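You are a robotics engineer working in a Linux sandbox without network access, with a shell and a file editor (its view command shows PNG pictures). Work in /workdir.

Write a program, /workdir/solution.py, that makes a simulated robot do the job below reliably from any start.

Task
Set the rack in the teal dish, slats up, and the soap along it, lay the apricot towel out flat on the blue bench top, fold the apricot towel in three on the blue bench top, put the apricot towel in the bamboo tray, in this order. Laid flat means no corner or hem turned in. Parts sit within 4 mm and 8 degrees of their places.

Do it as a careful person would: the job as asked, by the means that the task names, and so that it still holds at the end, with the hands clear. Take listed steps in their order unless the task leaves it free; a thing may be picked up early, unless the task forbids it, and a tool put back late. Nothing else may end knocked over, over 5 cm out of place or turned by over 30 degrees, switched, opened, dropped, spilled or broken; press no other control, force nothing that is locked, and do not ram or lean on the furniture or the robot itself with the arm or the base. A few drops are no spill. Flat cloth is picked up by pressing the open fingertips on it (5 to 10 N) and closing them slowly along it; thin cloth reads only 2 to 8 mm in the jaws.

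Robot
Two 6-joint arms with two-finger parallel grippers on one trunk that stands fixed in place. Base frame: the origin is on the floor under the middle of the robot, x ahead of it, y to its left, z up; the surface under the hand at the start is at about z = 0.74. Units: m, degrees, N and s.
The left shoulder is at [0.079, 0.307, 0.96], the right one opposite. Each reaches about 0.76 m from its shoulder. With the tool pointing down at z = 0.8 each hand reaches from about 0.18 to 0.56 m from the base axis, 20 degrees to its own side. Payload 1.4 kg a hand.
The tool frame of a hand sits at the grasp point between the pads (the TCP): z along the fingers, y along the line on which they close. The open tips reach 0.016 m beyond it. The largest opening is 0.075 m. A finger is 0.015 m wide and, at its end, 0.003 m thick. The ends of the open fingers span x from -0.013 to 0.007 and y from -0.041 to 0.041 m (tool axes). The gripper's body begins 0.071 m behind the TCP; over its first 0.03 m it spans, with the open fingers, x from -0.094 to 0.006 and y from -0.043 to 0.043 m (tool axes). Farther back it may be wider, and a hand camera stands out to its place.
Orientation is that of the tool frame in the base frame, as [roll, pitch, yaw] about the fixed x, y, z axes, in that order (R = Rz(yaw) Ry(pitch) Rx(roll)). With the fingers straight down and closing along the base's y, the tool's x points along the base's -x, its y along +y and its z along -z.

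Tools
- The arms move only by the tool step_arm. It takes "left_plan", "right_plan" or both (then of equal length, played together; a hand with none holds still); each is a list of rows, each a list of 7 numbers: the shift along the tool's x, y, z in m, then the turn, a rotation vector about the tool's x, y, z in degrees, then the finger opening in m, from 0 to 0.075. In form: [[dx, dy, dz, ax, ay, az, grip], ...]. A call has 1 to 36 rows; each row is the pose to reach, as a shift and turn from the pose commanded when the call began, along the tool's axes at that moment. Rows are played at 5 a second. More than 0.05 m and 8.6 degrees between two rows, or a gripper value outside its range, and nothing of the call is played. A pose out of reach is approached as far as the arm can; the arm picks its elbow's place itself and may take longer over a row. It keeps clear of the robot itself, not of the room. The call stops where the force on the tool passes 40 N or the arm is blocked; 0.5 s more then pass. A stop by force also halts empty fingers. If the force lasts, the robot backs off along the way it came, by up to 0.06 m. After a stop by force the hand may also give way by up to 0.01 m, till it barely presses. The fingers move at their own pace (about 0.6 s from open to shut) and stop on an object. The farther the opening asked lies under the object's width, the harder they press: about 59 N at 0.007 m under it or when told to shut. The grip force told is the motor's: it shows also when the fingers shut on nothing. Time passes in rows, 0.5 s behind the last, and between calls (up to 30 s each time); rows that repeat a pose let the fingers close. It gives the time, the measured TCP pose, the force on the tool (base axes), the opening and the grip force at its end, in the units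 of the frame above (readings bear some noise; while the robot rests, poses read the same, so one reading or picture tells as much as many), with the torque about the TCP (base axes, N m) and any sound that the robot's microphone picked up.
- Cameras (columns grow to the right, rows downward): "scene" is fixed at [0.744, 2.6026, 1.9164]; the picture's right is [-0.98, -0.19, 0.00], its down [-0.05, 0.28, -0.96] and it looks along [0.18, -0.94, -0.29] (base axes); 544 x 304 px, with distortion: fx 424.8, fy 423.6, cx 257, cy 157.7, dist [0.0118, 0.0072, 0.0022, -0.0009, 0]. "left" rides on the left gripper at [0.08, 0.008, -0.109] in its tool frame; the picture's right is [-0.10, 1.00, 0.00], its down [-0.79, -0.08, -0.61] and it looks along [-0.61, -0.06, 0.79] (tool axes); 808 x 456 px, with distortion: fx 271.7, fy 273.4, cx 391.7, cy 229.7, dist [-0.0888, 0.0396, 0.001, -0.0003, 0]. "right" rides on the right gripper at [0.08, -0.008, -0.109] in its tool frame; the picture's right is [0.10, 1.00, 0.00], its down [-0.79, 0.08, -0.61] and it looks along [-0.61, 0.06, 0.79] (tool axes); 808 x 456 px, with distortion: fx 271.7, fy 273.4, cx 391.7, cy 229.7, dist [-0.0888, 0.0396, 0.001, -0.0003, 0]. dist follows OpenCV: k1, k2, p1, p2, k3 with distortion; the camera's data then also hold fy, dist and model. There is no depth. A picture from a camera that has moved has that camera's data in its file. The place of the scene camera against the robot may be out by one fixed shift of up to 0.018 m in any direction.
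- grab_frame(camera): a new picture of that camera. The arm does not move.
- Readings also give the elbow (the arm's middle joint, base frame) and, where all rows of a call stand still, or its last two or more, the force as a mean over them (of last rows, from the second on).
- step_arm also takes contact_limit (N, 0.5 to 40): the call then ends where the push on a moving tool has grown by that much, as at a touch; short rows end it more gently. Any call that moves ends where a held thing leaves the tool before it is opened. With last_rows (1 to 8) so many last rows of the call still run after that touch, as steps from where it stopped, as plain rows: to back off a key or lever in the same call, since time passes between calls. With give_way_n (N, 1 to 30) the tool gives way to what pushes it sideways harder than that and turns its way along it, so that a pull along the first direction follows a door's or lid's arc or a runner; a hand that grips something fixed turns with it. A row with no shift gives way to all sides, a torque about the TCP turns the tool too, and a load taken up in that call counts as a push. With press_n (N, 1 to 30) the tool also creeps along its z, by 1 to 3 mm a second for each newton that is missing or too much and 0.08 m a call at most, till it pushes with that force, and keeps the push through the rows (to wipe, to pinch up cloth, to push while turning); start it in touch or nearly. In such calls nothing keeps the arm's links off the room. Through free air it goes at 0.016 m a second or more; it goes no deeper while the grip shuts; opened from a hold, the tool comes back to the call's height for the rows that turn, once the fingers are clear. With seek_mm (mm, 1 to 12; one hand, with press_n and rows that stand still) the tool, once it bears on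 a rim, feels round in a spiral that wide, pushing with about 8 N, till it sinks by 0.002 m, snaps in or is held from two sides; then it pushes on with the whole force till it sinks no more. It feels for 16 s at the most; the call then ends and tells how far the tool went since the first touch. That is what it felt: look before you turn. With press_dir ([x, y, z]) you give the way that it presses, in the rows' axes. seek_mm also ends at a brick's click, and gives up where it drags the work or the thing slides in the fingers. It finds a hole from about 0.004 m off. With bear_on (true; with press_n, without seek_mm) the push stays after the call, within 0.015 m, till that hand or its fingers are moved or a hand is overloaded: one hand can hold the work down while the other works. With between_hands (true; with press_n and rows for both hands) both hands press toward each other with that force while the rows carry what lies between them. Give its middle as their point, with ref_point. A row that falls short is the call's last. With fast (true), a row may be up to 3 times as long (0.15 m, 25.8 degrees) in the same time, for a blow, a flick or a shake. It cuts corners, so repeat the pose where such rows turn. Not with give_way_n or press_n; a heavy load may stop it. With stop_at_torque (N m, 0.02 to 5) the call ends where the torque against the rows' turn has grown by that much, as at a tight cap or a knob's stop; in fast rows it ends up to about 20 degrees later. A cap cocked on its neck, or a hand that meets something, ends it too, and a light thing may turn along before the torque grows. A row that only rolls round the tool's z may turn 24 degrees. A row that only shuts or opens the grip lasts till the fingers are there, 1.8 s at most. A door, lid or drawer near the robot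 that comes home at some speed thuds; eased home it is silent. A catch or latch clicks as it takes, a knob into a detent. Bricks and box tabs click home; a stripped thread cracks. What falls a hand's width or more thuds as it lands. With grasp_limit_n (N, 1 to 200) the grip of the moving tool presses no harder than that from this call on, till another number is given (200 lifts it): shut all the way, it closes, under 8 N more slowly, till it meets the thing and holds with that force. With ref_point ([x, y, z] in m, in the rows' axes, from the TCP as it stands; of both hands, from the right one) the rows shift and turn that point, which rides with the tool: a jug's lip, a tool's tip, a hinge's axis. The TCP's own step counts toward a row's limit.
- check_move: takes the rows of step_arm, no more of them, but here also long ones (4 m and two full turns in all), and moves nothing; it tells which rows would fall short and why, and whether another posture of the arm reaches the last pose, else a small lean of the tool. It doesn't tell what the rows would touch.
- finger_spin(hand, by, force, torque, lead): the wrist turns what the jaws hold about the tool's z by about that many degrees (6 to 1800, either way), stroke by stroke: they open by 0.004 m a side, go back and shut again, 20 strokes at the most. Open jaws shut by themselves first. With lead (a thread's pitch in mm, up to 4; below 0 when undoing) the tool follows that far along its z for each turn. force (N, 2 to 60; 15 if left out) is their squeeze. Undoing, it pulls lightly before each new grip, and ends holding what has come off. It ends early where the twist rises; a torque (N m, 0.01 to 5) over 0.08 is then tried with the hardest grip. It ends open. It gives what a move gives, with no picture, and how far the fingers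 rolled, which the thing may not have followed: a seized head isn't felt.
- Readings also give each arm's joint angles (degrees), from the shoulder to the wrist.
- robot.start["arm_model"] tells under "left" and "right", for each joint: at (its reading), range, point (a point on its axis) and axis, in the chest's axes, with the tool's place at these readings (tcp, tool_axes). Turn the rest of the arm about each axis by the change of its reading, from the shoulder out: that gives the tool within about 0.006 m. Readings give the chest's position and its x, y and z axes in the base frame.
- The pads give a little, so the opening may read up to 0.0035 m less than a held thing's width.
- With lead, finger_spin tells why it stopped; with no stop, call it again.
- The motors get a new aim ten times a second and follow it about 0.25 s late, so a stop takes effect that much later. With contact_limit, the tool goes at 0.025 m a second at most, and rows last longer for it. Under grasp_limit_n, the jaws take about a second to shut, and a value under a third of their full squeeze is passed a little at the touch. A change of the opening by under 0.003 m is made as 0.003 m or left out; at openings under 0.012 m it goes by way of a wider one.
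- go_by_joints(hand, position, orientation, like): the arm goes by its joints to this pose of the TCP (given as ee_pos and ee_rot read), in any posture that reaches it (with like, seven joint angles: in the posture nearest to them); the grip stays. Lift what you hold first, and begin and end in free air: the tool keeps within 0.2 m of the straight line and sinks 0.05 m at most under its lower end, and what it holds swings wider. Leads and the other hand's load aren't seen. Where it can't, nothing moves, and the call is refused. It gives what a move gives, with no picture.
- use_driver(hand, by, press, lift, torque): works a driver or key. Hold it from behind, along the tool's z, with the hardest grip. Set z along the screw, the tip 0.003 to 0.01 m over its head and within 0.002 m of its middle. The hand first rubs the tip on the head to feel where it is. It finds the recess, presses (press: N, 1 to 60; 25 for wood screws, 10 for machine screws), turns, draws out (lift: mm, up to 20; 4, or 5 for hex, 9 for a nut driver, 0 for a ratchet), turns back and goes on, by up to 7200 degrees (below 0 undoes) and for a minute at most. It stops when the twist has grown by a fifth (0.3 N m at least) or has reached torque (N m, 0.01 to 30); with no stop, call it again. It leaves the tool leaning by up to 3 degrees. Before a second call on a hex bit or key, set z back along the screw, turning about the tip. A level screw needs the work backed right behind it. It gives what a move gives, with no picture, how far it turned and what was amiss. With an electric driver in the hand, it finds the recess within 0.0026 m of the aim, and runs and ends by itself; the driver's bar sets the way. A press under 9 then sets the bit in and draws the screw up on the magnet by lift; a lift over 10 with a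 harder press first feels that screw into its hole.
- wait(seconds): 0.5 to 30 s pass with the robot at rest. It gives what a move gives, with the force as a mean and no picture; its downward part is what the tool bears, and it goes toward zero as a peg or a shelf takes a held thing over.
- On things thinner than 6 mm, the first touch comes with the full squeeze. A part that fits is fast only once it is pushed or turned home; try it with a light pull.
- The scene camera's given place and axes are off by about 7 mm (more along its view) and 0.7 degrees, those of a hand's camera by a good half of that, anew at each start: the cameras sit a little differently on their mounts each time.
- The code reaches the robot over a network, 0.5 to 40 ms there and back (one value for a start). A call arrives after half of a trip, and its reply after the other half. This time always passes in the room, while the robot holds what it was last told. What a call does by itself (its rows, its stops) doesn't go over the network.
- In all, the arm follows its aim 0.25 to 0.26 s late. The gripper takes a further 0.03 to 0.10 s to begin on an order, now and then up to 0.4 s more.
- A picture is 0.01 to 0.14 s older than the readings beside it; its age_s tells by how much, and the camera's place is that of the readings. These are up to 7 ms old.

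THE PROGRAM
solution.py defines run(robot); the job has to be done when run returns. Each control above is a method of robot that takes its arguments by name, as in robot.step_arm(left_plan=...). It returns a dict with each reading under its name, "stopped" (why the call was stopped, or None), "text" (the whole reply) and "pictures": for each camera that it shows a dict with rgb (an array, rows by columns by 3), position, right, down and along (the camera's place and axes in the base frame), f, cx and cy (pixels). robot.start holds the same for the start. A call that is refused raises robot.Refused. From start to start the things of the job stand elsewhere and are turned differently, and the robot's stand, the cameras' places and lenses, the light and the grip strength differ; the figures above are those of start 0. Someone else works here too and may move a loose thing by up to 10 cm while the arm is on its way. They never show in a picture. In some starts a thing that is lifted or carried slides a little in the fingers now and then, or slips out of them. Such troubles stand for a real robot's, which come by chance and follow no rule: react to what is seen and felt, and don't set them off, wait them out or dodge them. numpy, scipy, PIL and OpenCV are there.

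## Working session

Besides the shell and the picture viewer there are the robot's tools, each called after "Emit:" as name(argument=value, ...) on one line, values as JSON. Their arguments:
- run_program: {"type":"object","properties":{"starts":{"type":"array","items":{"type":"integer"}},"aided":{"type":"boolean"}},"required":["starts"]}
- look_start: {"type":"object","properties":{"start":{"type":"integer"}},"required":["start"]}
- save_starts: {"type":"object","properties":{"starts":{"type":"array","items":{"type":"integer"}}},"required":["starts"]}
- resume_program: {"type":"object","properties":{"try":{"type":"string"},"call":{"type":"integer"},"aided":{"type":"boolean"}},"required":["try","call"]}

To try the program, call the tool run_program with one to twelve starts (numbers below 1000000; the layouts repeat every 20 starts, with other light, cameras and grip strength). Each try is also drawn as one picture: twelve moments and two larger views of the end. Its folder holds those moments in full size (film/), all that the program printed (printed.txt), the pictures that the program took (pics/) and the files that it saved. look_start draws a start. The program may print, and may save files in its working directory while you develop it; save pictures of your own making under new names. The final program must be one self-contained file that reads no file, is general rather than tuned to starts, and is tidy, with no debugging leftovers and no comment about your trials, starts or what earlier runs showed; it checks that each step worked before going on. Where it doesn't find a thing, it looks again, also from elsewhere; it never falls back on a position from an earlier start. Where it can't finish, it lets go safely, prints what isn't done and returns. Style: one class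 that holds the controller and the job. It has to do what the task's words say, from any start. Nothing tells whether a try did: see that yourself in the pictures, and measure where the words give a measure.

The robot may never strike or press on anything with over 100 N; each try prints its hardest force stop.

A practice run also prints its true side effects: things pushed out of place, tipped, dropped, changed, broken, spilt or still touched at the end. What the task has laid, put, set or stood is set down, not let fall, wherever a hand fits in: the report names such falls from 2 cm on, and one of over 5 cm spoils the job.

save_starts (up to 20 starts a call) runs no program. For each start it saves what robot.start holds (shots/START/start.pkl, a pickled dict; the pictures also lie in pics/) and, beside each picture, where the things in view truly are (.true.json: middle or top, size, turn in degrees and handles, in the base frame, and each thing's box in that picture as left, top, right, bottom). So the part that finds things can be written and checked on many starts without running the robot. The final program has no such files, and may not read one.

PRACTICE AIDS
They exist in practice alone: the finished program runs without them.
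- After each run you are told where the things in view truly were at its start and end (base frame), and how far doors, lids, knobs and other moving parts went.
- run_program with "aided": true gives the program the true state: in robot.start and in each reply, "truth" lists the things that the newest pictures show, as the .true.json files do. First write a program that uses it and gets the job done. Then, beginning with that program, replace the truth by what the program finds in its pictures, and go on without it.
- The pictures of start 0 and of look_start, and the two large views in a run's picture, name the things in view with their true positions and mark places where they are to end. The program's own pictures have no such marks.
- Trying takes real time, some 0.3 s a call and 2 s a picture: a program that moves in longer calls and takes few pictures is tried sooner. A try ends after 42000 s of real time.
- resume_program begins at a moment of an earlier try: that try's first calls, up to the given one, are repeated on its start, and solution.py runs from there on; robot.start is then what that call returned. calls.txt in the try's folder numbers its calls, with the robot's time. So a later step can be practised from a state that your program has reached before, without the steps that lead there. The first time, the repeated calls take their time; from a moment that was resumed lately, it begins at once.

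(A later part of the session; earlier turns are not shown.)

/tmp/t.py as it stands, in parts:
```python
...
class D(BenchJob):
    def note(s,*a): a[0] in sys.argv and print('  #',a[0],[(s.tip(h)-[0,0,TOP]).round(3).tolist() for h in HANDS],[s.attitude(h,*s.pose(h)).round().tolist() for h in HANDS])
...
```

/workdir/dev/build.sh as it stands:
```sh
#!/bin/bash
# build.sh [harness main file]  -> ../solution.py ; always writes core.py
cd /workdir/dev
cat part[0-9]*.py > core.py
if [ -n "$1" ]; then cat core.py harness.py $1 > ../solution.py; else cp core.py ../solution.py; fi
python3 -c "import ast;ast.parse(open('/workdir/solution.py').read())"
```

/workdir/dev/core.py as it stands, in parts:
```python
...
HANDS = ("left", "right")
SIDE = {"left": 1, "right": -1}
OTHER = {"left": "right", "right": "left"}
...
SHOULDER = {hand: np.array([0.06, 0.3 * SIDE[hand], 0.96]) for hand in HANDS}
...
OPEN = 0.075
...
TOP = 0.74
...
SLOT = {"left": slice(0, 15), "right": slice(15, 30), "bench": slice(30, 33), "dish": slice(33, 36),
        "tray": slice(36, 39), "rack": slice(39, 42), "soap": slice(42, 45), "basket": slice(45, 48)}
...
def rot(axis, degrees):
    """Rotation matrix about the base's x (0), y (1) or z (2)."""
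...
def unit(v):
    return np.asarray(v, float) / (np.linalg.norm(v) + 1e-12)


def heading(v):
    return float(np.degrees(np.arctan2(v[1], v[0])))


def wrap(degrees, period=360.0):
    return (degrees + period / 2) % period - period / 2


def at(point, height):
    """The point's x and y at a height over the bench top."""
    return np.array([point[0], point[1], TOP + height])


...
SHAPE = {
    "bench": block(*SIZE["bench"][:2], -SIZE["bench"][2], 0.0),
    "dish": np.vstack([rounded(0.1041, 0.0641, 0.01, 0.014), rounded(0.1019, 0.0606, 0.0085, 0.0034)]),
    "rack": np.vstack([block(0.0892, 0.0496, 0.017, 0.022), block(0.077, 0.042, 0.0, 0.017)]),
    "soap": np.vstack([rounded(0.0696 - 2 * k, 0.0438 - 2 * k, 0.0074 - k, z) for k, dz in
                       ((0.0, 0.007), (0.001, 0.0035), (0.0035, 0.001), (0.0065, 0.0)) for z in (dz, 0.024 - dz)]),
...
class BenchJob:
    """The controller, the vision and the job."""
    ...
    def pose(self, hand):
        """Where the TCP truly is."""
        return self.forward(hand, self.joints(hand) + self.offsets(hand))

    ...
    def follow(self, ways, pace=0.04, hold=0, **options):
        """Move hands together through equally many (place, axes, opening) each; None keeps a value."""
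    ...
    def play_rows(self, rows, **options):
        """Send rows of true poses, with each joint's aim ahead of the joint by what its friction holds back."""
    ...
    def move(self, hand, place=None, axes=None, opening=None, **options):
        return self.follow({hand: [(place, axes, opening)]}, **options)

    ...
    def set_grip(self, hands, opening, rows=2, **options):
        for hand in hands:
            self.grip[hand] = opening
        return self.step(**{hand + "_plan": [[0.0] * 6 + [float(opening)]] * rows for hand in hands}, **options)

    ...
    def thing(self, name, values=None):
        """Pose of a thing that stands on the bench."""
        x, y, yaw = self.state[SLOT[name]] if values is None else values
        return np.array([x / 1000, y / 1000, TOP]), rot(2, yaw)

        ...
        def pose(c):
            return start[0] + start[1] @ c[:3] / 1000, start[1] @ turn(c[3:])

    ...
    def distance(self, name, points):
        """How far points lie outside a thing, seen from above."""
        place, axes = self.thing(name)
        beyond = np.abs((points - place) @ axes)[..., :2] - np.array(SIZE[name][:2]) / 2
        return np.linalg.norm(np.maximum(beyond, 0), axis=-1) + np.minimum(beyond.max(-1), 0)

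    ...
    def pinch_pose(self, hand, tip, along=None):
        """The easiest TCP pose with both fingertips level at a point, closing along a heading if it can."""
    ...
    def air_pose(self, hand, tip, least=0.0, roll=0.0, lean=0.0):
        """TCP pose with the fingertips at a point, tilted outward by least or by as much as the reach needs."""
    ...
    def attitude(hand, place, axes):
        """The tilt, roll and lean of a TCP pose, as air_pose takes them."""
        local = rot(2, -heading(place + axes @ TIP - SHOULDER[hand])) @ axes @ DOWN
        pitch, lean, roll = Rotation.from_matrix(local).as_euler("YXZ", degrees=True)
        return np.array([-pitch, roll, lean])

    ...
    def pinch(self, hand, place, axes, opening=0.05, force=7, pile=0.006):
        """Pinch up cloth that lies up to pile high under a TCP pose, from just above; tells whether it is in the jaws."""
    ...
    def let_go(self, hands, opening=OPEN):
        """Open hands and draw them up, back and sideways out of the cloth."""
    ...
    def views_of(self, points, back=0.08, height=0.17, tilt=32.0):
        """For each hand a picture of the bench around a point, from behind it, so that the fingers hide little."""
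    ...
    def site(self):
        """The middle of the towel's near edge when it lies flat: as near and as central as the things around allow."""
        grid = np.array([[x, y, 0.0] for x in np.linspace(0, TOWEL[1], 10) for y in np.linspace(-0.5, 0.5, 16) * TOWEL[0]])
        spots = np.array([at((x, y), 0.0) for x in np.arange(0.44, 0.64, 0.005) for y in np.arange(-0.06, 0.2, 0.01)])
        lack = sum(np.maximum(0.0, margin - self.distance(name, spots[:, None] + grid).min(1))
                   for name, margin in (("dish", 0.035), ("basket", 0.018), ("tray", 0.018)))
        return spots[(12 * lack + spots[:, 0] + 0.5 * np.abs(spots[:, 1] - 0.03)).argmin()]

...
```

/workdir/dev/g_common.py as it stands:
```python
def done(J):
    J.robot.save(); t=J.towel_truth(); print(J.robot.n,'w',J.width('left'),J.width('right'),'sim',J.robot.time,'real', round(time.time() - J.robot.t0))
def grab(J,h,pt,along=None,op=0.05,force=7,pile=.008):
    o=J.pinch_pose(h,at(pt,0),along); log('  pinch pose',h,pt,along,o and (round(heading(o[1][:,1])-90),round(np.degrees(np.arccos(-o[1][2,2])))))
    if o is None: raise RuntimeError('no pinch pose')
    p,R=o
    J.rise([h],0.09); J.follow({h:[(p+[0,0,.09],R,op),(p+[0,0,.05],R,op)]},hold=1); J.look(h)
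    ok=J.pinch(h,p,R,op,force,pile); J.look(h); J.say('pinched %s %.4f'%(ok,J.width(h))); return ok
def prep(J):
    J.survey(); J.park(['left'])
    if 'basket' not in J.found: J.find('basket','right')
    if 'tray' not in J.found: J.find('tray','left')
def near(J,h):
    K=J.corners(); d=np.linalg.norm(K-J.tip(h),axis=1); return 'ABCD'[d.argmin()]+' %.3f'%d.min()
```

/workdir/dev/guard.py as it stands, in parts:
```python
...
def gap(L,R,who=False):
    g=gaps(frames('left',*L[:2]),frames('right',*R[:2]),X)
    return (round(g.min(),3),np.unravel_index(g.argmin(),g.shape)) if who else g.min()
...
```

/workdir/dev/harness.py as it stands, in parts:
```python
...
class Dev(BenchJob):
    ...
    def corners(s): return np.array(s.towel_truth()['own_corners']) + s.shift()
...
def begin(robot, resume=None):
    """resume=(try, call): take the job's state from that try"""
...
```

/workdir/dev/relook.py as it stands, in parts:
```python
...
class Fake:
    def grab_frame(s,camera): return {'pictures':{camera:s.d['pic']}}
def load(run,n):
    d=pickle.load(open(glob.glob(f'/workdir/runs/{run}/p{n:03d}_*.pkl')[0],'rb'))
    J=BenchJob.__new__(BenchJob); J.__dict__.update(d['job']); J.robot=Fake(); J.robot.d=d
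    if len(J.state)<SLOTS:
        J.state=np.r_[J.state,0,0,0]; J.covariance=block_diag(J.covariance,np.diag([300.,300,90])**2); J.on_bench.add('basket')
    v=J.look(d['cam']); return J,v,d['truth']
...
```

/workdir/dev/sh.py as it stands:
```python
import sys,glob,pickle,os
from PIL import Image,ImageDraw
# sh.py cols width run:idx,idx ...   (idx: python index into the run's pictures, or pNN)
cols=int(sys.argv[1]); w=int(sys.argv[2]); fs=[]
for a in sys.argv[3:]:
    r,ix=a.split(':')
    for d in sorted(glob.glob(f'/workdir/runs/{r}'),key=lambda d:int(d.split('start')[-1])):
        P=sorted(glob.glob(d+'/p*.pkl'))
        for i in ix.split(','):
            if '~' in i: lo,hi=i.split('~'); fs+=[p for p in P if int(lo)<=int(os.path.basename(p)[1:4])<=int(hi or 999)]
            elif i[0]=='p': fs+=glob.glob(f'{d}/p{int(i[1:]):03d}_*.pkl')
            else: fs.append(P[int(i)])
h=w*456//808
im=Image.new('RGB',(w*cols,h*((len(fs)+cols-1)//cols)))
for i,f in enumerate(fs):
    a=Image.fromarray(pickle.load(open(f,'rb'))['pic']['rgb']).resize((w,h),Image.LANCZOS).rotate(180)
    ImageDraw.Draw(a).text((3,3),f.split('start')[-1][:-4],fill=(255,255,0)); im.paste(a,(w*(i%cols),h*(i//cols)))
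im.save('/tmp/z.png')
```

```bash
cd /workdir/runs; for r in 010 011 012 013 014 015 016 017 018 019 020 022 023 024 025; do d=$(ls -d ${r}_* | head -1); echo "== $r $(ls -d ${r}_* | wc -l) $d: $(ls $d | grep -v pkl | tr '\n' ' ' | cut -c1-100)"; grep -o '## [a-zA-Z ]*' $d/log.txt 2>/dev/null | uniq | tr '\n' ' ' | sed 's/## //g' | cut -c1-260; echo; done
```

```text
== 010 4 010_start11: calls.txt film film.png log.txt pics printed.txt solution.py st 
pinched True  up  over  laid  

== 011 1 011_start51: calls.txt film film.png log.txt pics printed.txt solution.py st 
laid  

== 012 1 012_start51: calls.txt film film.png log.txt pics printed.txt solution.py st 
laid  pinched True  diag  

== 013 6 013_start0: calls.txt film film.png log.txt pics printed.txt solution.py st 
hung  K 

== 014 8 014_start0: calls.txt film film.png log.txt pics printed.txt solution.py st 
hung  laid  pinched True  diag L B  

== 015 6 015_start0: calls.txt film film.png log.txt pics printed.txt solution.py st 
hung  K spread  laid  released  

== 016 1 016_start2: calls.txt film film.png log.txt pics printed.txt solution.py st 
curtain  

== 017 1 017_start2: calls.txt film film.png log.txt pics printed.txt solution.py st 
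curtain  half  flung  dragged  flung  dragged  

== 018 1 018_start6: calls.txt film film.png log.txt pics printed.txt solution.py st 
curtain  half  flung  dragged  flung  dragged  

== 019 10 019_start0: calls.txt film film.png log.txt pics printed.txt solution.py st 
round  fresh  taken  round  fresh  taken  spread  flap  corners  again  round  fresh  taken  spread  flap  corners  round  fresh  taken  spread  flap  corners  round  fresh  taken  spread  flap  corners  round  fresh  taken  spread  flap  corners  round  fresh

== 020 12 020_start102: calls.txt film film.png log.txt pics printed.txt solution.py st 
site  round  fresh  taken  round  fresh  taken  round  fresh  taken  spread  flap  corners  round  fresh  taken  spread  flap  corners  again  steep  round  curtain  laid  round  inspect  corners  again  corners  again  round  curtain  laid  round  inspect  ro

== 022 3 022_start0: calls.txt film film.png log.txt pics printed.txt solution.py 

== 023 4 023_start0: calls.txt film film.png log.txt pics printed.txt solution.py st 

== 024 1 024_start147: calls.txt film film.png log.txt printed.txt solution.py st 

== 025 1 025_start147: calls.txt film film.png log.txt pics printed.txt solution.py st 
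askew  trailed  corners  again  long curtain  
```

```bash
cd /workdir/dev; cat > /tmp/m.py <<'E'
def snap(J,h,tag):
    pic=J.robot.grab_frame(camera=h)['pictures'][h]; pickle.dump(dict(pic=pic), open(f'p{J.robot.n:03d}_{tag}.pkl','wb')); J.note(tag)
def lead(J,h,pts,yaws,leans,speed):
    line=np.array([J.tip(h),*pts]); a0=J.attitude(h,*J.pose(h))
    yaws=np.r_[a0[1]+heading(line[0]-SHOULDER[h]),yaws]; leans=np.r_[a0[2],leans]
    marks=np.r_[0,np.cumsum(np.linalg.norm(np.diff(line,axis=0),axis=1))]
    n=int(marks[-1]/speed*5)+2; rows=[]
    for s in np.linspace(0,marks[-1],n+1)[1:]:
        tip=np.array([np.interp(s,marks,line[:,k]) for k in range(3)])
        rows.append((*J.air_pose(h,tip,0,np.interp(s,marks,yaws)-heading(tip-SHOULDER[h]),np.interp(s,marks,leans)),J.grip[h]))
    return J.play_rows({h:rows})
def run(robot):
    J = begin(robot,('021_start147',160))
    for k in ('FOLD','ROLL','END','LIMIT'): J.__dict__.pop(k,None)
    J.SNAP={}
    try:
        J.let_go(HANDS,0.05); J.note('flat')
        for h,inset,peak,lean in (('right',0.016,1.0,0),('left',0.028,1.0,25)):
            o=OTHER[h]
            K=J.corners(); mid=K.mean(0) if h=='right' else mid
            e=at((K[0]+K[1])/2 if h=='right' else (K[2]+K[3])/2,0)
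            w=np.array([0,-SIDE[h],0.])
            J.move(o,*J.air_pose(o,at((0.44,0.2*SIDE[o]),0.12),50,-35*SIDE[o]),OPEN)
            p,R=J.pinch_pose(h,e+inset*w,90)
            J.follow({h:[(p+[0,0,.07],R,.05),(p+[0,0,.04],R,.05)]})
            for k in range(3):
                if J.pinch(h,p+k*0.004*w,R): break
                J.set_grip([h],0.05)
            snap(J,o,'pinched')
            c=e+0.15*w; r=0.15-inset-0.012
            arc=lambda a: c-w*r*np.cos(np.radians(a))+[0,0,0.012+peak*r*np.sin(np.radians(a))]
            A=np.array([20,40,60,80,95])
            lead(J,h,[arc(a) for a in A],0*A,-SIDE[h]*lean*0*A,0.1); snap(J,o,'top')
            A=np.array([110,130,150,168])
            lead(J,h,[arc(a) for a in A],0*A,SIDE[h]*lean*np.array([.3,.6,1,1]),0.1); snap(J,o,'over')
            J.let_go([h],0.04); snap(J,o,'released')
        J.views_of({'right':mid},0.1,0.25,20); J.note('end')
    except Exception: print(traceback.format_exc()[-600:])
    done(J)
E
cat g_common.py /tmp/m.py > m.py; ./build.sh m.py; python3 - <<'E'
import numpy as np
from core import *
J=BenchJob.__new__(BenchJob); J.state=np.zeros(48); J.play={h:np.zeros(6) for h in HANDS}
for h,t,l in (('left',at((.636,-.04),.035),25),('right',at((.636,.08),.035),0)):
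    p,R=J.air_pose(h,t,0,-heading(t-SHOULDER[h]),l*SIDE[h]); print(J.attitude(h,p,R),R[:,2],min((p+R@[x,y,z])[2] for x in (-.094,.006) for y in (-.043,.043) for z in (-.071,-.1))-TOP)
E
```

```text
[44.96508233 30.55240929 25.        ] [ 0.76637434  0.0383783  -0.64124682] 0.08033010049710865
[ 4.80195088e+01 -3.34137235e+01  1.27222187e-14] [ 0.62050501  0.40936094 -0.66887753] 0.0706257847208267
```

Emit:
resume_program(try="021_start147", call=160, aided=true)

```text
start 147: the program ran to its end; ended at 336 s after 32 calls; force stops 0; side effects: none; picture: runs/027_start147/film.png
truly, at the start (base frame, m): teal soap dish middle [0.423, -0.034, 0.748], turned -88.0 degrees; slatted soap rack middle [0.422, -0.153, 0.751], turned 151.0 degrees; lavender guest soap middle [0.438, 0.134, 0.752], turned 132.0 degrees; apricot towel middle [0.521, -0.329, 0.76], its own corners [[0.439, -0.226, 0.769], [0.42, -0.405, 0.747], [0.593, -0.435, 0.782], [0.622, -0.247, 0.747]], 31% lying open; blue bench top top [0.678, 0.12, 0.74], turned -90.0 degrees; guest tray top [0.542, 0.451, 0.745], turned -90.0 degrees; towel basket middle [0.523, -0.33, 0.757], turned -96.0 degrees
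truly, at the end (base frame, m): teal soap dish middle [0.423, -0.034, 0.748], turned -88.0 degrees; slatted soap rack middle [0.422, -0.153, 0.751], turned 151.0 degrees; lavender guest soap middle [0.438, 0.134, 0.752], turned 132.0 degrees; apricot towel middle [0.63, 0.032, 0.757], its own corners [[0.584, -0.017, 0.762], [0.619, -0.016, 0.755], [0.661, 0.083, 0.768], [0.64, 0.08, 0.782]], 28% lying open; blue bench top top [0.678, 0.12, 0.74], turned -90.0 degrees; guest tray top [0.542, 0.451, 0.745], turned -90.0 degrees; towel basket middle [0.522, -0.333, 0.757], turned -96.0 degrees
192 w 0.0399 0.0749 sim 336.2 real 355
```

```bash
cd /workdir/dev; grep -E '##|press' ../runs/027_start147/log.txt | cut -c1-200; python3 sh.py 3 520 '027_start147:160~'
```

```text
  ## flat 162 [[495, -174, 8], [754, -189, 3], [754, 258, 3], [506, 256, 4]] 0.97
166 302.6 press<pinch 8 R[ 0.628 -0.165  0.003] w0.0495 F[1.4, 0.1, 6.1] 
167 304.5 press<pinch 7 R[ 0.631 -0.16   0.004] w0.0050 F[1.5, 1.2, 6.5] 
  ## pinched 169 RA125 [[489, -176, 6], [740, -197, 3], [763, 251, 3], [506, 256, 3]] 0.96
  ## top 171 RB109 [[621, -82, 37], [620, -47, 33], [764, 250, 3], [506, 256, 3]] 0.72
  ## over 173 RB110 [[595, -24, 20], [621, -21, 15], [764, 250, 3], [506, 256, 3]] 0.66
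  ## released 176 [[595, -25, 20], [621, -22, 15], [764, 250, 3], [506, 256, 3]] 0.66
180 322.4 press<pinch 8 L[0.639 0.224 0.002] w0.0502 F[1.0, 0.1, 5.3] 
181 324.9 press<pinch 7 L[0.644 0.222 0.003] w0.0040 F[3.3, -0.8, 5.5] 
  ## pinched 183 LC119 [[596, -8, 21], [625, -7, 18], [738, 272, 8], [506, 266, 3]] 0.63
  ## top 185 LC82 [[595, -8, 21], [625, -8, 18], [635, 142, 56], [644, 143, 30]] 0.36
  ## over 187 LB33 [[596, -10, 21], [626, -9, 10], [665, 85, 31], [648, 81, 47]] 0.27
  ## released 190 [[591, -10, 22], [626, -9, 15], [668, 90, 28], [647, 87, 42]] 0.28
  ## end 192 [[591, -10, 22], [626, -9, 15], [668, 90, 28], [647, 87, 42]] 0.28
```

View /tmp/z.png

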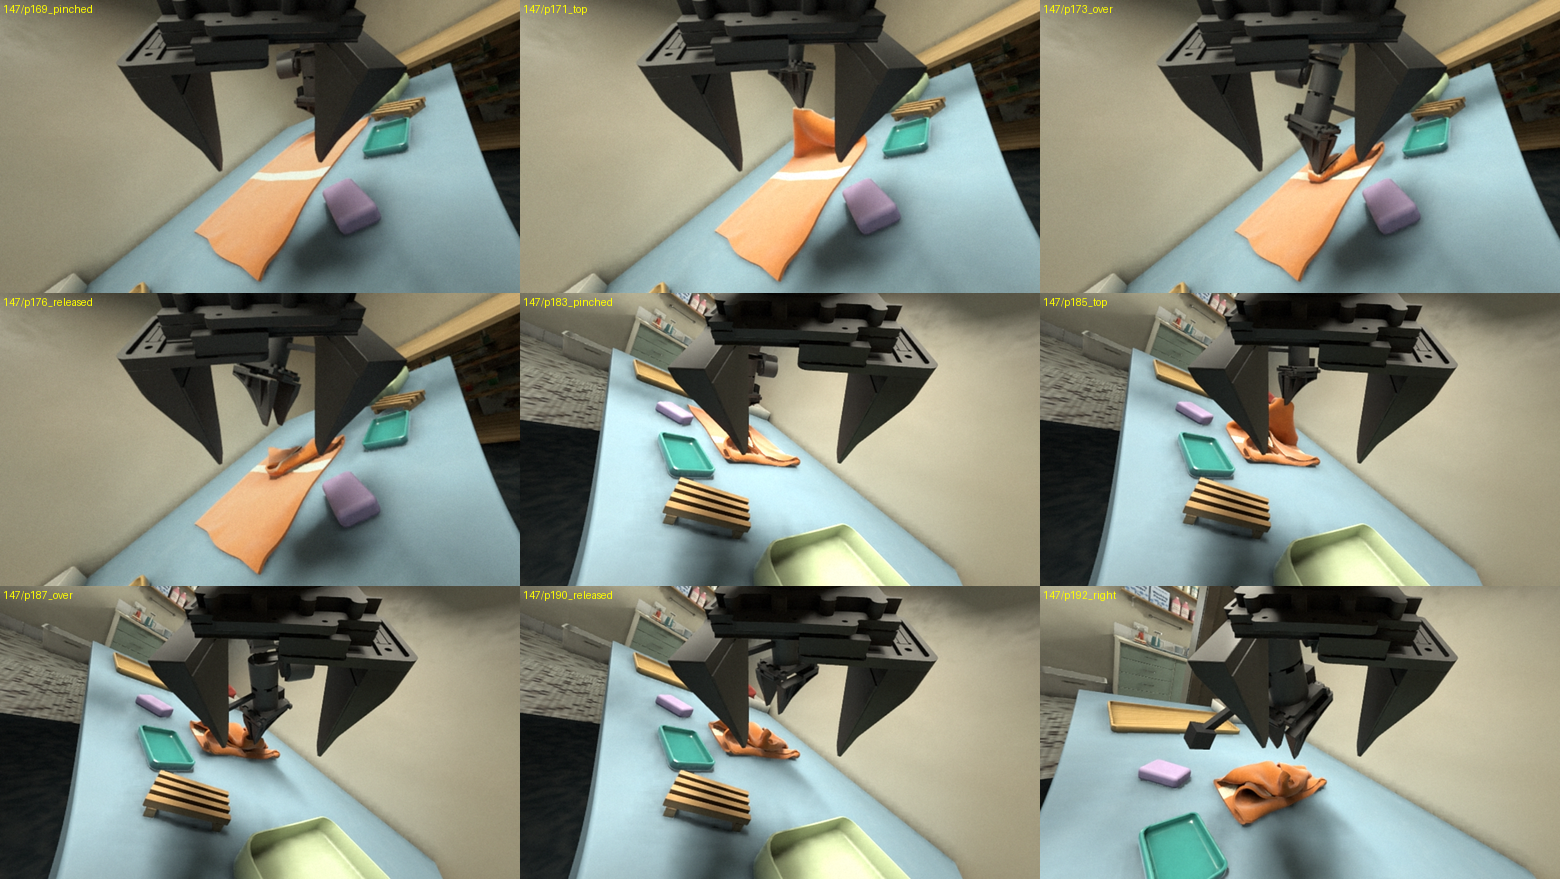

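```bash
cd /workdir/dev; cat guard.py; cat /tmp/t.py; cat /tmp/t3.py; grep -n "def thing" -A12 part2_vision.py
```

```text
"""Offline model of the arm-to-arm guard (spheres), fitted to check_move data."""
import pickle,glob,re,sys,numpy as np,os
from core import *
def frames(hand,place,axes):
    q=BenchJob.inverse(hand,place,axes)[0]
    A=rot(2,-SIDE[hand]*q[0]); P=SHOULDER[hand]+A[:,0]*SHOULDER_OUT; F=[]
    for angle,link in ((q[1],(0,0,UPPER_ARM)),(q[2]-90,(FOREARM[0],0,FOREARM[1])),(q[3]-90,(0,0,-WRIST_DROP))):
        A=A@rot(1,angle); P=P+A@link; F.append((P,A))
    A=A@rot(0,SIDE[hand]*(q[4]-90)); F.append((P,A)); F.append((place,axes))
    return np.array([f[0] for f in F]),np.array([f[1] for f in F])
# frame index, centre, radius
INIT=[(1,(0,0,0),.045),(1,(-.08,0,0),.04),(1,(-.16,0,0),.04),(2,(0,0,0),.04),(2,(0,0,.035),.04),(3,(-.044,0,0),.045),
      (4,(-.044,0,-.13),.045),(4,(-.044,.02,-.085),.04),(4,(-.044,-.02,-.085),.04),(4,(-.07,0,-.09),.035),(4,(-.015,0,-.04),.035),(4,(0,0,0),.025),(4,(.087,0,-.118),.04),(4,(.04,0,-.12),.025)]
IDX=np.array([i[0] for i in INIT]); X0=np.array([(*i[1],i[2]) for i in INIT])
def centres(P,A,X,side): return P[...,IDX,:]+np.einsum('...kij,kj->...ki',A[...,IDX,:,:],X[:,:3]*[1,side,1])
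def gaps(FL,FR,X):
    a=centres(*FL,X,1); b=centres(*FR,X,-1)
    return np.linalg.norm(a[...,:,None,:]-b[...,None,:,:],axis=-1)-X[:,3][:,None]-X[:,3][None]
X=np.load('/workdir/dev/guard.npy') if os.path.exists('/workdir/dev/guard.npy') else X0
def gap(L,R,who=False):
    g=gaps(frames('left',*L[:2]),frames('right',*R[:2]),X)
    return (round(g.min(),3),np.unravel_index(g.argmin(),g.shape)) if who else g.min()
if __name__=='__main__':
    from scipy.optimize import least_squares
    D=[d for f in glob.glob('/workdir/runs/023_*/guard.pkl') for d in pickle.load(open(f,'rb'))]
    L=[];R=[];K=[]
    for d in D:
        m=re.search(r'\(row (\d+): the arm would meet the other arm; short by ([\d.]+) m and ([\d.]+) deg',d['text'])
        if m and int(m.group(1))>2:
            i=int(m.group(1))-1; p,a=d['poses'][i]; s=min(.01,float(m.group(2)))
            L.append(frames('left',p+unit(d['way'])*s,a)); R.append(frames('right',*d['other'])); K.append(d['S'][i]+s)
    print(len(D),len(L),np.percentile(K,[0,10,50,90,100]))
    FL=(np.array([l[0] for l in L]),np.array([l[1] for l in L])); FR=(np.array([l[0] for l in R]),np.array([l[1] for l in R]))
    def res(x,k):
        X=x.reshape(-1,4); g=gaps(FL,FR,X).reshape(len(L),-1); m=g.min(1)
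        return np.r_[m-np.log(np.exp(-k*(g-m[:,None])).sum(1))/k,.1*(x-X0.ravel())]
    x=X0.ravel().copy()
    for k in (200,600,3000):
        x=least_squares(res,x,args=(k,),loss='soft_l1',f_scale=.004,max_nfev=30).x; r=res(x,1e5)[:len(L)]; print(k,np.percentile(r,[1,10,50,90,99]).round(4))
    X=x.reshape(-1,4); np.save('guard.npy',X); print(X.round(3))
    g=gaps(FL,FR,X).reshape(len(L),-1).argmin(1); import collections; print(collections.Counter((int(i)//len(X),int(i)%len(X)) for i in g).most_common(15))
# dry run of the new code against a kinematic dummy, to catch slips of the pen and rows out of reach
from relook import *
import guard
import traceback,time
J,v,T=load('019_start1',int(sorted(glob.glob('/workdir/runs/019_start1/p*_right.pkl'))[-1].split('/')[-1][1:4]))
J2,v2,T=load('019_start1',int(sorted(glob.glob('/workdir/runs/019_start1/p*_left.pkl'))[-1].split('/')[-1][1:4]))
t=time.time(); w=J.measure(J.chart([v,v2])); print(time.time()-t,{k:np.round(x,3).tolist() for k,x in vars(w).items() if k not in('chart','corners')},J.lies_flat(w))
np.set_printoptions(precision=3)
print([J.edge_near(w.chart,w.middle+s*w.across*w.span/2,s*w.across) for s in (1,-1)], T['apricot towel']['own_corners'])
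class D(BenchJob):
    def note(s,*a): a[0] in sys.argv and print('  #',a[0],[(s.tip(h)-[0,0,TOP]).round(3).tolist() for h in HANDS],[s.attitude(h,*s.pose(h)).round().tolist() for h in HANDS])
    def look(s,h): return v if h=='right' else v2
    def step(s,**k):
        P={h:s.read_pose(h) for h in HANDS}; n=max(len(k.get(h+'_plan',[])) for h in HANDS)
        g=min(guard.gap(*[(P[h][0]+P[h][1]@k[h+'_plan'][i][:3],P[h][1]@turn(k[h+'_plan'][i][3:6])) if h+'_plan' in k else P[h] for h in HANDS]) for i in range(n))
        if g<.02: print('   GUARD',round(g,3),[f.name for f in traceback.extract_stack()[-5:-2]])
        for h in HANDS:
            if h+'_plan' in k:
                p0,r0=s.read_pose(h); worst=99
                for r in k[h+'_plan']:
                    p,R=p0+r0@r[:3],r0@turn(r[3:6]); q,st=s.inverse(h,p,R); worst=min(worst,(q-JOINT_LOW).min(),(JOINT_HIGH-q).min(),(FULL_STRETCH-st)*1e3)
                if worst<1: print('   SHORT',h,round(worst,1),[f.name for f in traceback.extract_stack()[-5:-2]])
                if 'press_n' in k: p=p-[0,0,min(.03,s.tip(h)[2]-TOP-.003)]
                s.reading[h+'_ee_pos']=p; s.reading[h+'_ee_rot']=Rotation.from_matrix(R).as_euler('xyz',degrees=True); s.reading[h+'_gripper_width']=max(r[6],.003); s.lead[h]=np.zeros(6)
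J.__class__=D; J.grip_turn=dict(left=12,right=-12)
def corner(h,c):
    pose=J.corner_pose(h,c); 'pinch' in sys.argv and print('   pinch',h,c[0][:2],pose and J.attitude(h,*pose).round())
    if pose: J.hover(h,*pose); J.pinch(h,*pose); J.hold[h]='flat'
    return True
J.corners_near=lambda h,p:(J.views_of({h:p}),[(p,0.,.1)])[1]
J.take_corner=lambda h,cs,n,w:corner(h,cs[0])
J.lies_flat=lambda t:True; J.is_folded=lambda t:True; J.edge_near=lambda c,p,o:p
thing=J.thing
for site,dish in (((.44,-.02),(.33,-.14)),((.44,.08),(.316,-.018)),((.5,.03),(.423,-.034)),((.53,.11),(.446,.018)),((.52,.09),(.431,.084))):
    J.thing=lambda n:(at(dish,0),np.eye(3)) if n=='dish' else thing(n)
    J.site=lambda:at(site,0); print('SITE',site)
    w.corners={(-1,s):J.site()+[0,.22*s,0] for s in(1,-1)}
    J.park(HANDS); [J.take_near_corner(h,w) for h in HANDS]; J.lay_down(); J.find_towel(); [J.take_near_corner(h,w) for h in HANDS]
    J.corners_near=lambda h,p:(J.views_of({h:p}),[(p+[-.01,-.01,0],13.,.1)])[1]
    J.take_short_edge(); J.fold()
    w.middle=at((site[0]+.09,.05),0); w.span=.26
    J.END=(.012,9,.06,.002); J.put_in_tray(w)
J.hold=dict(left=None,right='anywhere'); J.grip['right']=0.;J.reading['right_gripper_width']=.003
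print(J.hang('right')); J.move('left',at((.52,0),.25),facing(-30,85),0.); J.hand_over('left'); J.note('handed'); print(J.hang('left',30))
J.draw_nearer('right',at((.78,-.1),0)); J.note('raked'); J.take_anywhere(w); J.note('any'); J.set_down('left'); J.take_hold(w)
from core import *
import glob,json,pickle
np.set_printoptions(precision=3,suppress=True,linewidth=200)
def layout(s):
    T={}
    for f in glob.glob(f'/workdir/shots/{s}/**/*.true.json',recursive=True):
        d=json.load(open(f)); d=d if isinstance(d,list) else d.get('things',d)
        for t in d: T[t['name']]=t
    J=BenchJob(SimpleNamespace(start=pickle.load(open(f'/workdir/shots/{s}/start.pkl','rb'))))
    for k,n in dict(dish='teal soap dish',tray='bamboo',basket='basket',bench='bench',rack='rack',soap='guest soap').items():
        t=[v for m,v in T.items() if n in m]
        if t: c=t[0].get('centre') or t[0].get('top'); J.state[SLOT[k]]=c[0]*1e3,c[1]*1e3,t[0].get('yaw',0)
    return J,T
if __name__=='__main__':
  for s in range(20):
    J,T=layout(s); site=J.site()
    if s==0:
        print(list(T)); print([ (r,J.pinch_pose('left',at((0.06+r,0.3),0)+[0,0,0]) is not None) for r in np.arange(.64,.74,.01).round(2)])
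    out=[]
    for sh in (0,.04,.08,.12):
        p=J.pinch_pose('left',site+[0.02,-0.225+0.025+sh,0])
        out.append('-' if p is None else '%d/%d'%(heading(p[1][:,1])-90 if heading(p[1][:,1])>-90 else heading(p[1][:,1])+270,np.degrees(np.arccos(-p[1][2,2]))))
    f=J.pinch_pose('right',site+[0.26-.024,-0.225+0.024,0])
    print(s,'site',site[:2],*[k[0:2]+str(J.state[SLOT[k]].round().astype(int).tolist()) for k in('dish','tray','basket','bench')],'N',out,'F',f is not None)
169:    def thing(self, name, values=None):
170-        """Pose of a thing that stands on the bench."""
171-        x, y, yaw = self.state[SLOT[name]] if values is None else values
172-        return np.array([x / 1000, y / 1000, TOP]), rot(2, yaw)
173-
174-    @staticmethod
175-    def pair(view, name, pose, rays, gate):
176-        """Pair outline rays with the nearest edges of the thing's shape; drop those over gate pixels off."""
177-        local = (SHAPE[name] @ pose[1].T + pose[0] - view.place) @ view.axes
178-        true = rays * view.scale + view.shift
179-        if name == "bench":
180-            x, y, _ = (view.place - pose[0]) @ pose[1]
181-            near, right, left = (int(v) for v in (x > SHAPE[name][0, 0], y > SHAPE[name][0, 1], y < SHAPE[name][2, 1]))
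```

```bash
cd /workdir/dev; cat > lay.py <<'E'
from core import *
import glob,json,pickle
np.set_printoptions(precision=3,suppress=True,linewidth=200)
def layout(s,cls=BenchJob):
    T={}
    for f in glob.glob(f'/workdir/shots/{s}/**/*.true.json',recursive=True):
        d=json.load(open(f)); d=d if isinstance(d,list) else d.get('things',d)
        for t in d: T[t['name']]=t
    J=cls(SimpleNamespace(start=pickle.load(open(f'/workdir/shots/{s}/start.pkl','rb'))))
    for k,n in dict(dish='teal soap dish',tray=' tray',basket='basket',bench='bench',rack='rack',soap='guest soap').items():
        t=[v for m,v in T.items() if n in m]
        if t: c=t[0].get('centre') or t[0].get('top'); J.state[SLOT[k]]=c[0]*1e3,c[1]*1e3,t[0].get('yaw',0)+90*(k in('tray','bench'))
    if not J.state[SLOT['basket']].any(): J.state[SLOT['basket']]=[*T['apricot towel']['centre'][:2],0]*np.array([1e3,1e3,1]) if 'apricot towel' in T else (520,-290,0)
    return J,T
E
cat > /tmp/s1.py <<'E'
from lay import *
import cv2
im=np.full((4*330,5*380,3),255,np.uint8)
grid=np.array([[x,y,0.] for x in np.linspace(0,.26,10) for y in np.linspace(-.5,.5,16)*.45])
for s in range(20):
    J,T=layout(s); site=J.site()
    best=None
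    for th in range(-30,11,5):
        R=rot(2,th); spots=np.array([at((x,y),0) for x in np.arange(.38,.62,.005) for y in np.arange(-.1,.2,.01)])
        lack=sum(np.maximum(0,m-J.distance(n,spots[:,None]+grid@R.T).min(1)) for n,m in (('dish',.03),('basket',.015),('tray',.015)))
        rr=lambda p,h:np.linalg.norm((spots+R@p-SHOULDER[h])[:,:2],axis=1)
        a=rr([.02,-.205,0],'left'); b=rr([.235,-.208,0],'right'); c=np.maximum(rr([.28,.195,0],'left'),rr([.28,-.195,0],'right'))
        cost=12*lack+np.maximum(np.maximum(a,b),c-.12)+abs(th)*.0003
        i=cost.argmin()
        if best is None or cost[i]<best[0]: best=cost[i],th,spots[i],a[i],b[i],c[i],lack[i]
    print(s,'site',site[:2],'best th %d'%best[1],best[2][:2],'A %.3f B %.3f lay %.3f lack %.3f'%best[3:],*[k[0:2]+str(J.state[SLOT[k]].round().astype(int).tolist()) for k in('dish','tray','basket','bench')])
    px=lambda P:np.c_[190-(P[:,1]-.1)*300+380*(s%5),325-P[:,0]*310+330*(s//5)].astype(np.int32)
    for n in ('bench','dish','tray','basket'):
        p,R=J.thing(n); cv2.polylines(im,[cv2.convexHull(px(SHAPE[n]@R.T+p))],True,(0,0,0))
    cv2.polylines(im,[cv2.convexHull(px(grid@rot(2,best[1]).T+best[2]))],True,(0,120,255),2)
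    for h in HANDS:
        a=np.radians(np.arange(-70,71,5)); cv2.polylines(im,[px(SHOULDER[h]+.665*np.c_[np.cos(a),np.sin(a),0*a])],False,(200,150,150))
    cv2.putText(im,str(s),(380*(s%5)+5,330*(s//5)+20),0,.6,(0,0,200))
cv2.imwrite('/tmp/z.png',im)
E
PYTHONPATH=$PYTHONPATH:. python3 /tmp/s1.py
```

```text
0 site [0.46 0.03] best th -10 [0.485 0.03 ] A 0.627 B 0.626 lay 0.745 lack 0.000 di[384, -89, 101] tr[472, 482, -2] ba[419, -380, -92] be[628, 70, 0]
1 site [0.44 0.07] best th -10 [0.425 0.1  ] A 0.535 B 0.581 lay 0.677 lack 0.000 di[316, -18, 171] tr[433, 551, -4] ba[468, -281, -85] be[578, 170, 0]
2 site [0.44 0.03] best th -10 [0.38 0.07] A 0.531 B 0.530 lay 0.636 lack 0.000 di[275, -86, -85] tr[370, 478, 5] ba[330, -382, -83] be[528, 70, 0]
3 site [0.44 0.03] best th -10 [0.44 0.05] A 0.583 B 0.585 lay 0.698 lack 0.000 di[348, -39, 94] tr[423, 463, -4] ba[432, -345, -98] be[578, 120, 0]
4 site [0.44 0.03] best th -5 [0.43 0.04] A 0.596 B 0.597 lay 0.672 lack 0.000 di[328, -144, 9] tr[419, 403, -5] ba[365, -432, -92] be[578, 20, 0]
5 site [0.525 0.11 ] best th -10 [0.545 0.11 ] A 0.613 B 0.700 lay 0.796 lack 0.000 di[446, 18, -78] tr[528, 512, -7] ba[575, -253, -105] be[678, 170, 0]
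6 site [0.44 0.04] best th 0 [0.425 0.04 ] A 0.604 B 0.614 lay 0.661 lack 0.000 di[337, -116, 12] tr[435, 388, 1] ba[513, -343, -52] be[578, 20, 0]
7 site [0.495 0.03 ] best th -10 [0.505 0.03 ] A 0.640 B 0.646 lay 0.765 lack 0.000 di[423, -34, -88] tr[542, 451, 0] ba[523, -330, -96] be[678, 120, 0]
8 site [0.48 0.  ] best th 0 [0.475 0.01 ] A 0.659 B 0.658 lay 0.704 lack 0.000 di[404, -127, -80] tr[530, 359, 4] ba[507, -445, -87] be[678, 20, 0]
9 site [ 0.44 -0.01] best th -10 [0.45 0.01] A 0.621 B 0.589 lay 0.715 lack 0.000 di[348, -137, -114] tr[474, 360, -8] ba[422, -434, -103] be[628, 20, 0]
10 site [0.47 0.04] best th -10 [0.48 0.04] A 0.616 B 0.623 lay 0.739 lack 0.000 di[379, -26, -168] tr[465, 474, 2] ba[416, -331, -85] be[628, 120, 0]
11 site [0.525 0.09 ] best th -15 [0.525 0.11 ] A 0.584 B 0.655 lay 0.789 lack 0.000 di[431, 84, 41] tr[532, 622, 1] ba[483, -250, -95] be[678, 220, 0]
12 site [0.44 0.03] best th -10 [0.445 0.04 ] A 0.594 B 0.588 lay 0.704 lack 0.000 di[344, -23, -26] tr[426, 503, 5] ba[380, -333, -97] be[578, 120, 0]
13 site [0.535 0.06 ] best th -10 [0.53 0.07] A 0.629 B 0.677 lay 0.784 lack 0.000 di[446, 17, -115] tr[511, 501, 1] ba[519, -284, -95] be[678, 170, 0]
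14 site [0.44 0.07] best th -10 [0.4  0.09] A 0.527 B 0.554 lay 0.653 lack 0.000 di[280, -88, 174] tr[379, 476, -5] ba[417, -284, -84] be[528, 70, 0]
15 site [0.54 0.03] best th -10 [0.56 0.02] A 0.686 B 0.699 lay 0.821 lack 0.000 di[446, -112, -163] tr[523, 386, 4] ba[481, -440, -90] be[678, 20, 0]
16 site [0.52 0.08] best th -15 [0.535 0.13 ] A 0.578 B 0.670 lay 0.798 lack 0.000 di[425, 71, -166] tr[515, 531, -3] ba[594, -266, 0] be[678, 170, 0]
17 site [0.44 0.05] best th -10 [0.445 0.07 ] A 0.571 B 0.593 lay 0.700 lack 0.000 di[353, -65, -102] tr[472, 470, -6] ba[536, -303, -93] be[628, 120, 0]
18 site [0.44 0.03] best th -10 [0.455 0.05 ] A 0.593 B 0.599 lay 0.713 lack 0.000 di[359, -96, -111] tr[477, 397, -5] ba[547, -361, -77] be[628, 20, 0]
19 site [0.52 0.06] best th -10 [0.515 0.07 ] A 0.618 B 0.662 lay 0.769 lack 0.000 di[436, 48, -112] tr[535, 554, 4] ba[482, -293, -83] be[678, 170, 0]
```

View /tmp/z.png

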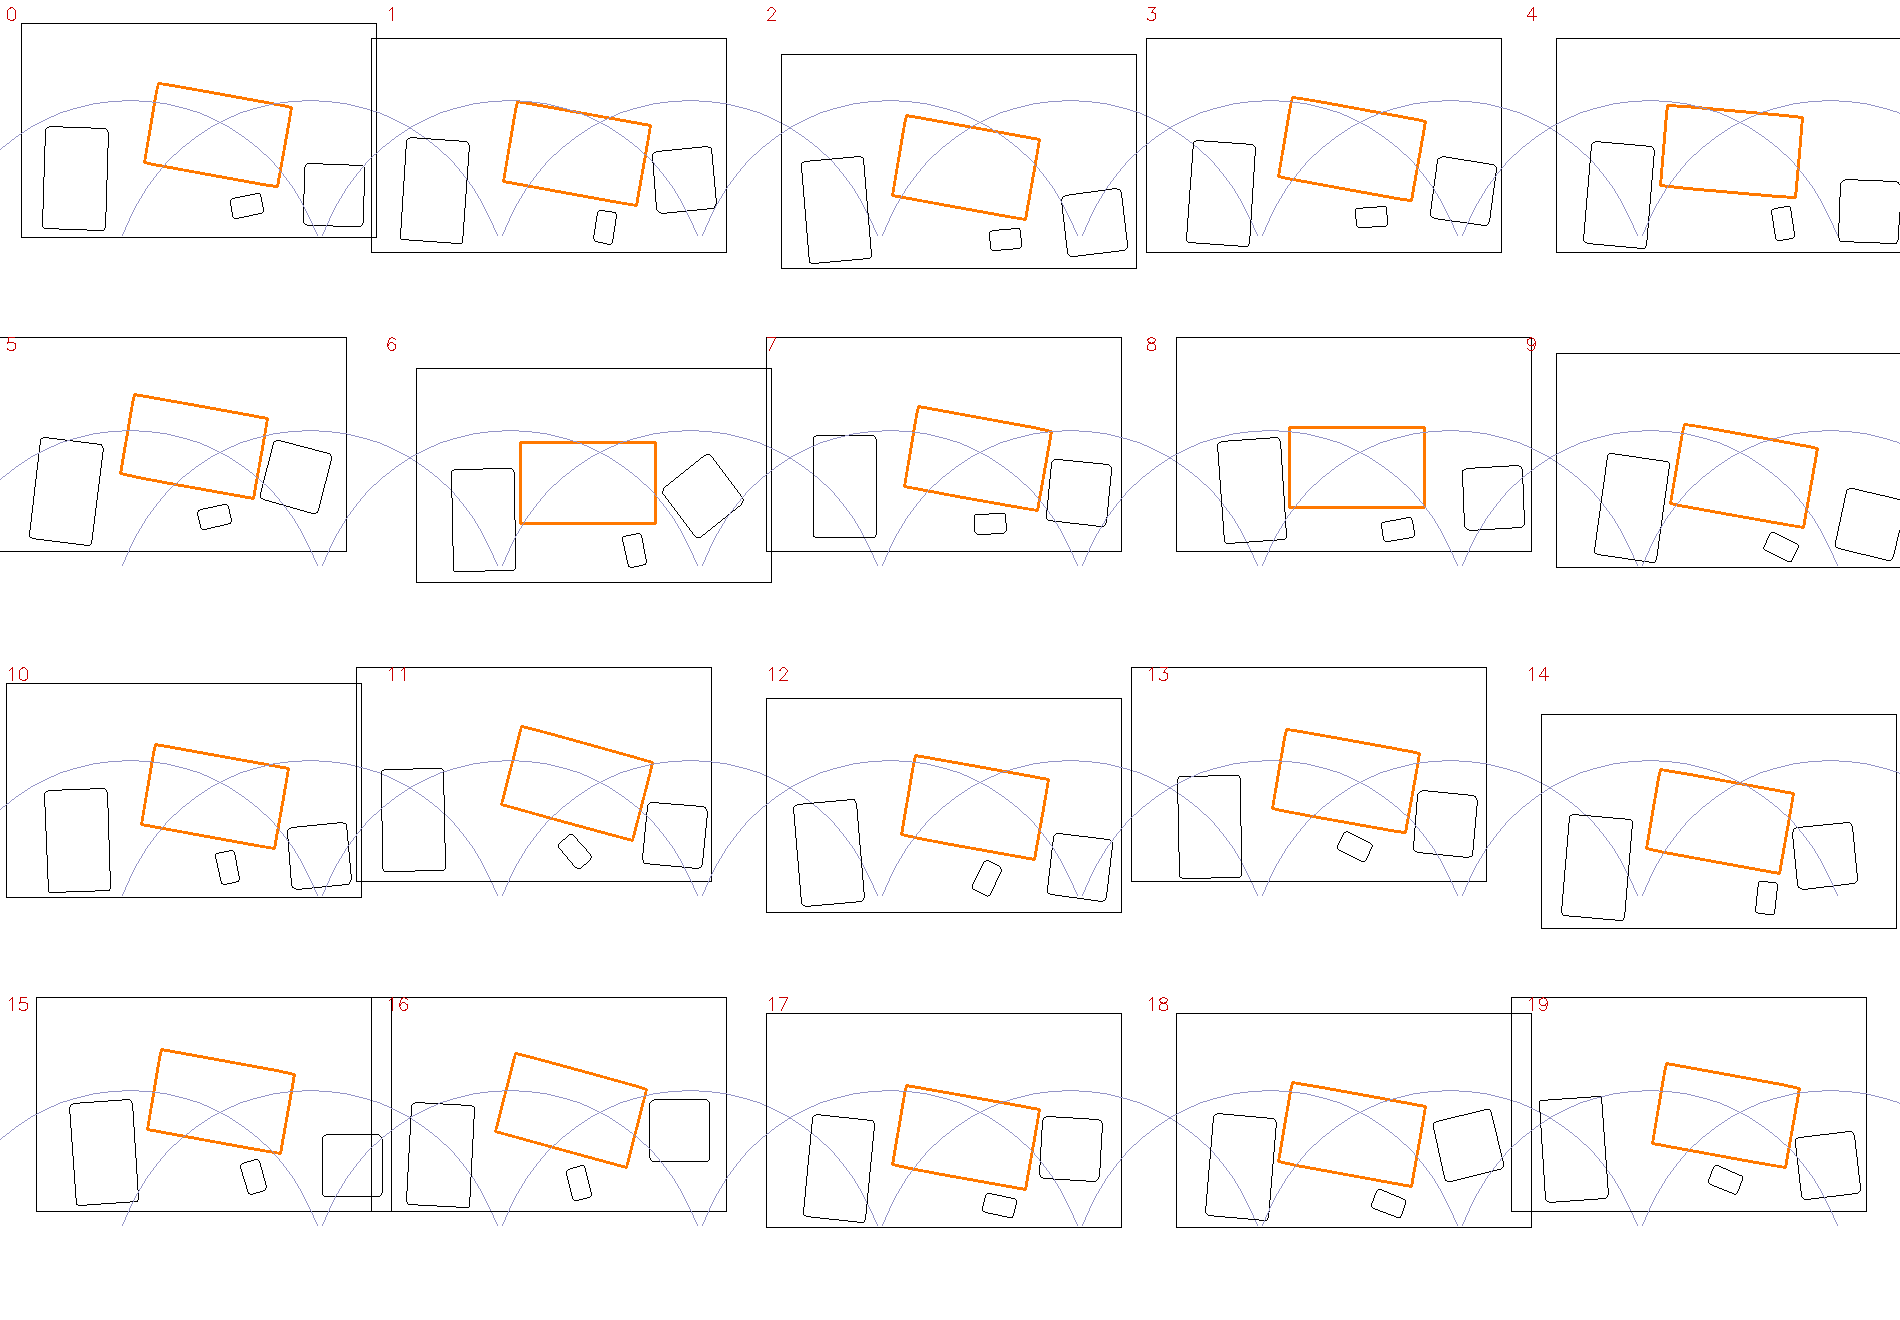

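```bash
cd /workdir/dev; cat > /tmp/s2.py <<'E'
from lay import *
import guard
def info(h,p): return '%4d/%2d'%(wrap(heading(p[1][:,1])-90),np.degrees(np.arccos(-p[1][2,2])))
grid=np.array([[x,y,0.] for x in np.linspace(0,.26,10) for y in np.linspace(-.5,.5,16)*.45])
for s in range(20):
    J,T=layout(s); out=[]
    for th in (0,-10):
        R=rot(2,th); spots=np.array([at((x,y),0) for x in np.arange(.42,.62,.005) for y in np.arange(-.1,.2,.01)])
        lack=sum(np.maximum(0,m-J.distance(n,spots[:,None]+grid@R.T).min(1)) for n,m in (('dish',.025),('basket',.018),('tray',.018)))
        site=spots[(12*lack+spots[:,0]+.3*abs(spots[:,1]-.06)).argmin()]
        P=[];o='%s'%site[:2]
        for h,loc in (('left',[.022,-.207,0]),('right',[.235,-.207,0])):
            t=site+R@loc; b=unit((SHOULDER[h]-t)*[1,1,0])
            for d in np.arange(0,.15,.01):
                p=J.pinch_pose(h,t+d*b,90+th)
                if p and abs(wrap(heading(p[1][:,1])-90-th))<40: break
            P.append(p); o+=' %s pull %2d %s'%(h[0],d*100,info(h,p))
        out.append(o+' gap %.3f'%guard.gap(*P))
    print('%2d'%s,' | '.join(out))
E
PYTHONPATH=$PYTHONPATH:. python3 /tmp/s2.py
```

```text
 0 [0.45 0.05] l pull  0   -2/42 r pull  0    5/36 gap 0.033 | [0.485 0.06 ] l pull  0   -2/39 r pull  0  -11/36 gap 0.030
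 1 [0.42 0.07] l pull  0   -3/29 r pull  0    0/32 gap 0.031 | [0.42 0.1 ] l pull  0  -12/14 r pull  0   -6/24 gap 0.029
 2 [0.42 0.06] l pull  0   10/42 r pull  0    0/32 gap 0.037 | [0.42 0.06] l pull  0   -7/24 r pull  0  -10/21 gap 0.041
 3 [0.42 0.06] l pull  0   -4/29 r pull  0    0/32 gap 0.033 | [0.435 0.06 ] l pull  0  -13/24 r pull  0  -11/24 gap 0.035
 4 [0.42 0.04] l pull  2  -28/24 r pull  0   -2/29 gap 0.029 | [0.445 0.04 ] l pull  0  -44/26 r pull  0   -5/26 gap 0.033
 5 [0.515 0.11 ] l pull  0   -2/39 r pull  7   -6/42 gap -0.020 | [0.54 0.11] l pull  0  -10/32 r pull  5  -16/42 gap -0.015
 6 [0.42 0.04] l pull  2  -28/24 r pull  0   -2/29 gap 0.029 | [0.5  0.04] l pull  4  -47/26 r pull  0  -13/39 gap 0.025
 7 [0.485 0.06 ] l pull  0   -7/42 r pull  1   13/42 gap 0.017 | [0.505 0.06 ] l pull  0   -8/39 r pull  0   -4/39 gap 0.026
 8 [ 0.47 -0.  ] l pull  2  -19/42 r pull  0    0/39 gap 0.032 | [ 0.5 -0. ] l pull  2  -20/42 r pull  0  -10/36 gap 0.045
 9 [ 0.42 -0.01] l pull  4   -1/42 r pull  0    0/26 gap 0.077 | [0.44 0.01] l pull  2   -8/36 r pull  0   -8/24 gap 0.072
10 [0.46 0.07] l pull  0   -1/39 r pull  0    0/42 gap 0.019 | [0.48 0.06] l pull  0  -10/32 r pull  0   -4/32 gap 0.030
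11 [0.515 0.1  ] l pull  0   -2/39 r pull  6   -6/42 gap -0.024 | [0.52 0.1 ] l pull  0  -12/32 r pull  3  -16/42 gap -0.010
12 [0.43 0.06] l pull  0   -3/32 r pull  0    0/32 gap 0.028 | [0.445 0.06 ] l pull  0  -12/26 r pull  0  -11/26 gap 0.037
13 [0.525 0.06 ] l pull  0  -27/42 r pull  6  -10/42 gap -0.030 | [0.525 0.08 ] l pull  0  -13/36 r pull  2  -10/42 gap -0.002
14 [0.42 0.07] l pull  0  -18/24 r pull  0    0/32 gap 0.012 | [0.42 0.09] l pull  0  -12/14 r pull  0   -7/24 gap 0.030
15 [0.53 0.03] l pull  5  -36/36 r pull  5    2/42 gap 0.023 | [0.56 0.04] l pull  2  -43/39 r pull  4   -7/42 gap 0.028
16 [0.51 0.08] l pull  0   -4/42 r pull  5   -8/42 gap -0.023 | [0.52 0.11] l pull  0  -11/29 r pull  2   -8/42 gap -0.012
17 [0.42 0.06] l pull  0    3/36 r pull  0    0/32 gap 0.035 | [0.44 0.08] l pull  0  -11/21 r pull  0   -9/26 gap 0.029
18 [0.43 0.03] l pull  1    1/42 r pull  0    3/32 gap 0.051 | [0.45 0.05] l pull  0    1/36 r pull  0  -12/26 gap 0.046
19 [0.51 0.07] l pull  0  -12/42 r pull  5   -1/42 gap -0.009 | [0.51 0.08] l pull  0  -14/32 r pull  1  -10/42 gap -0.002
```

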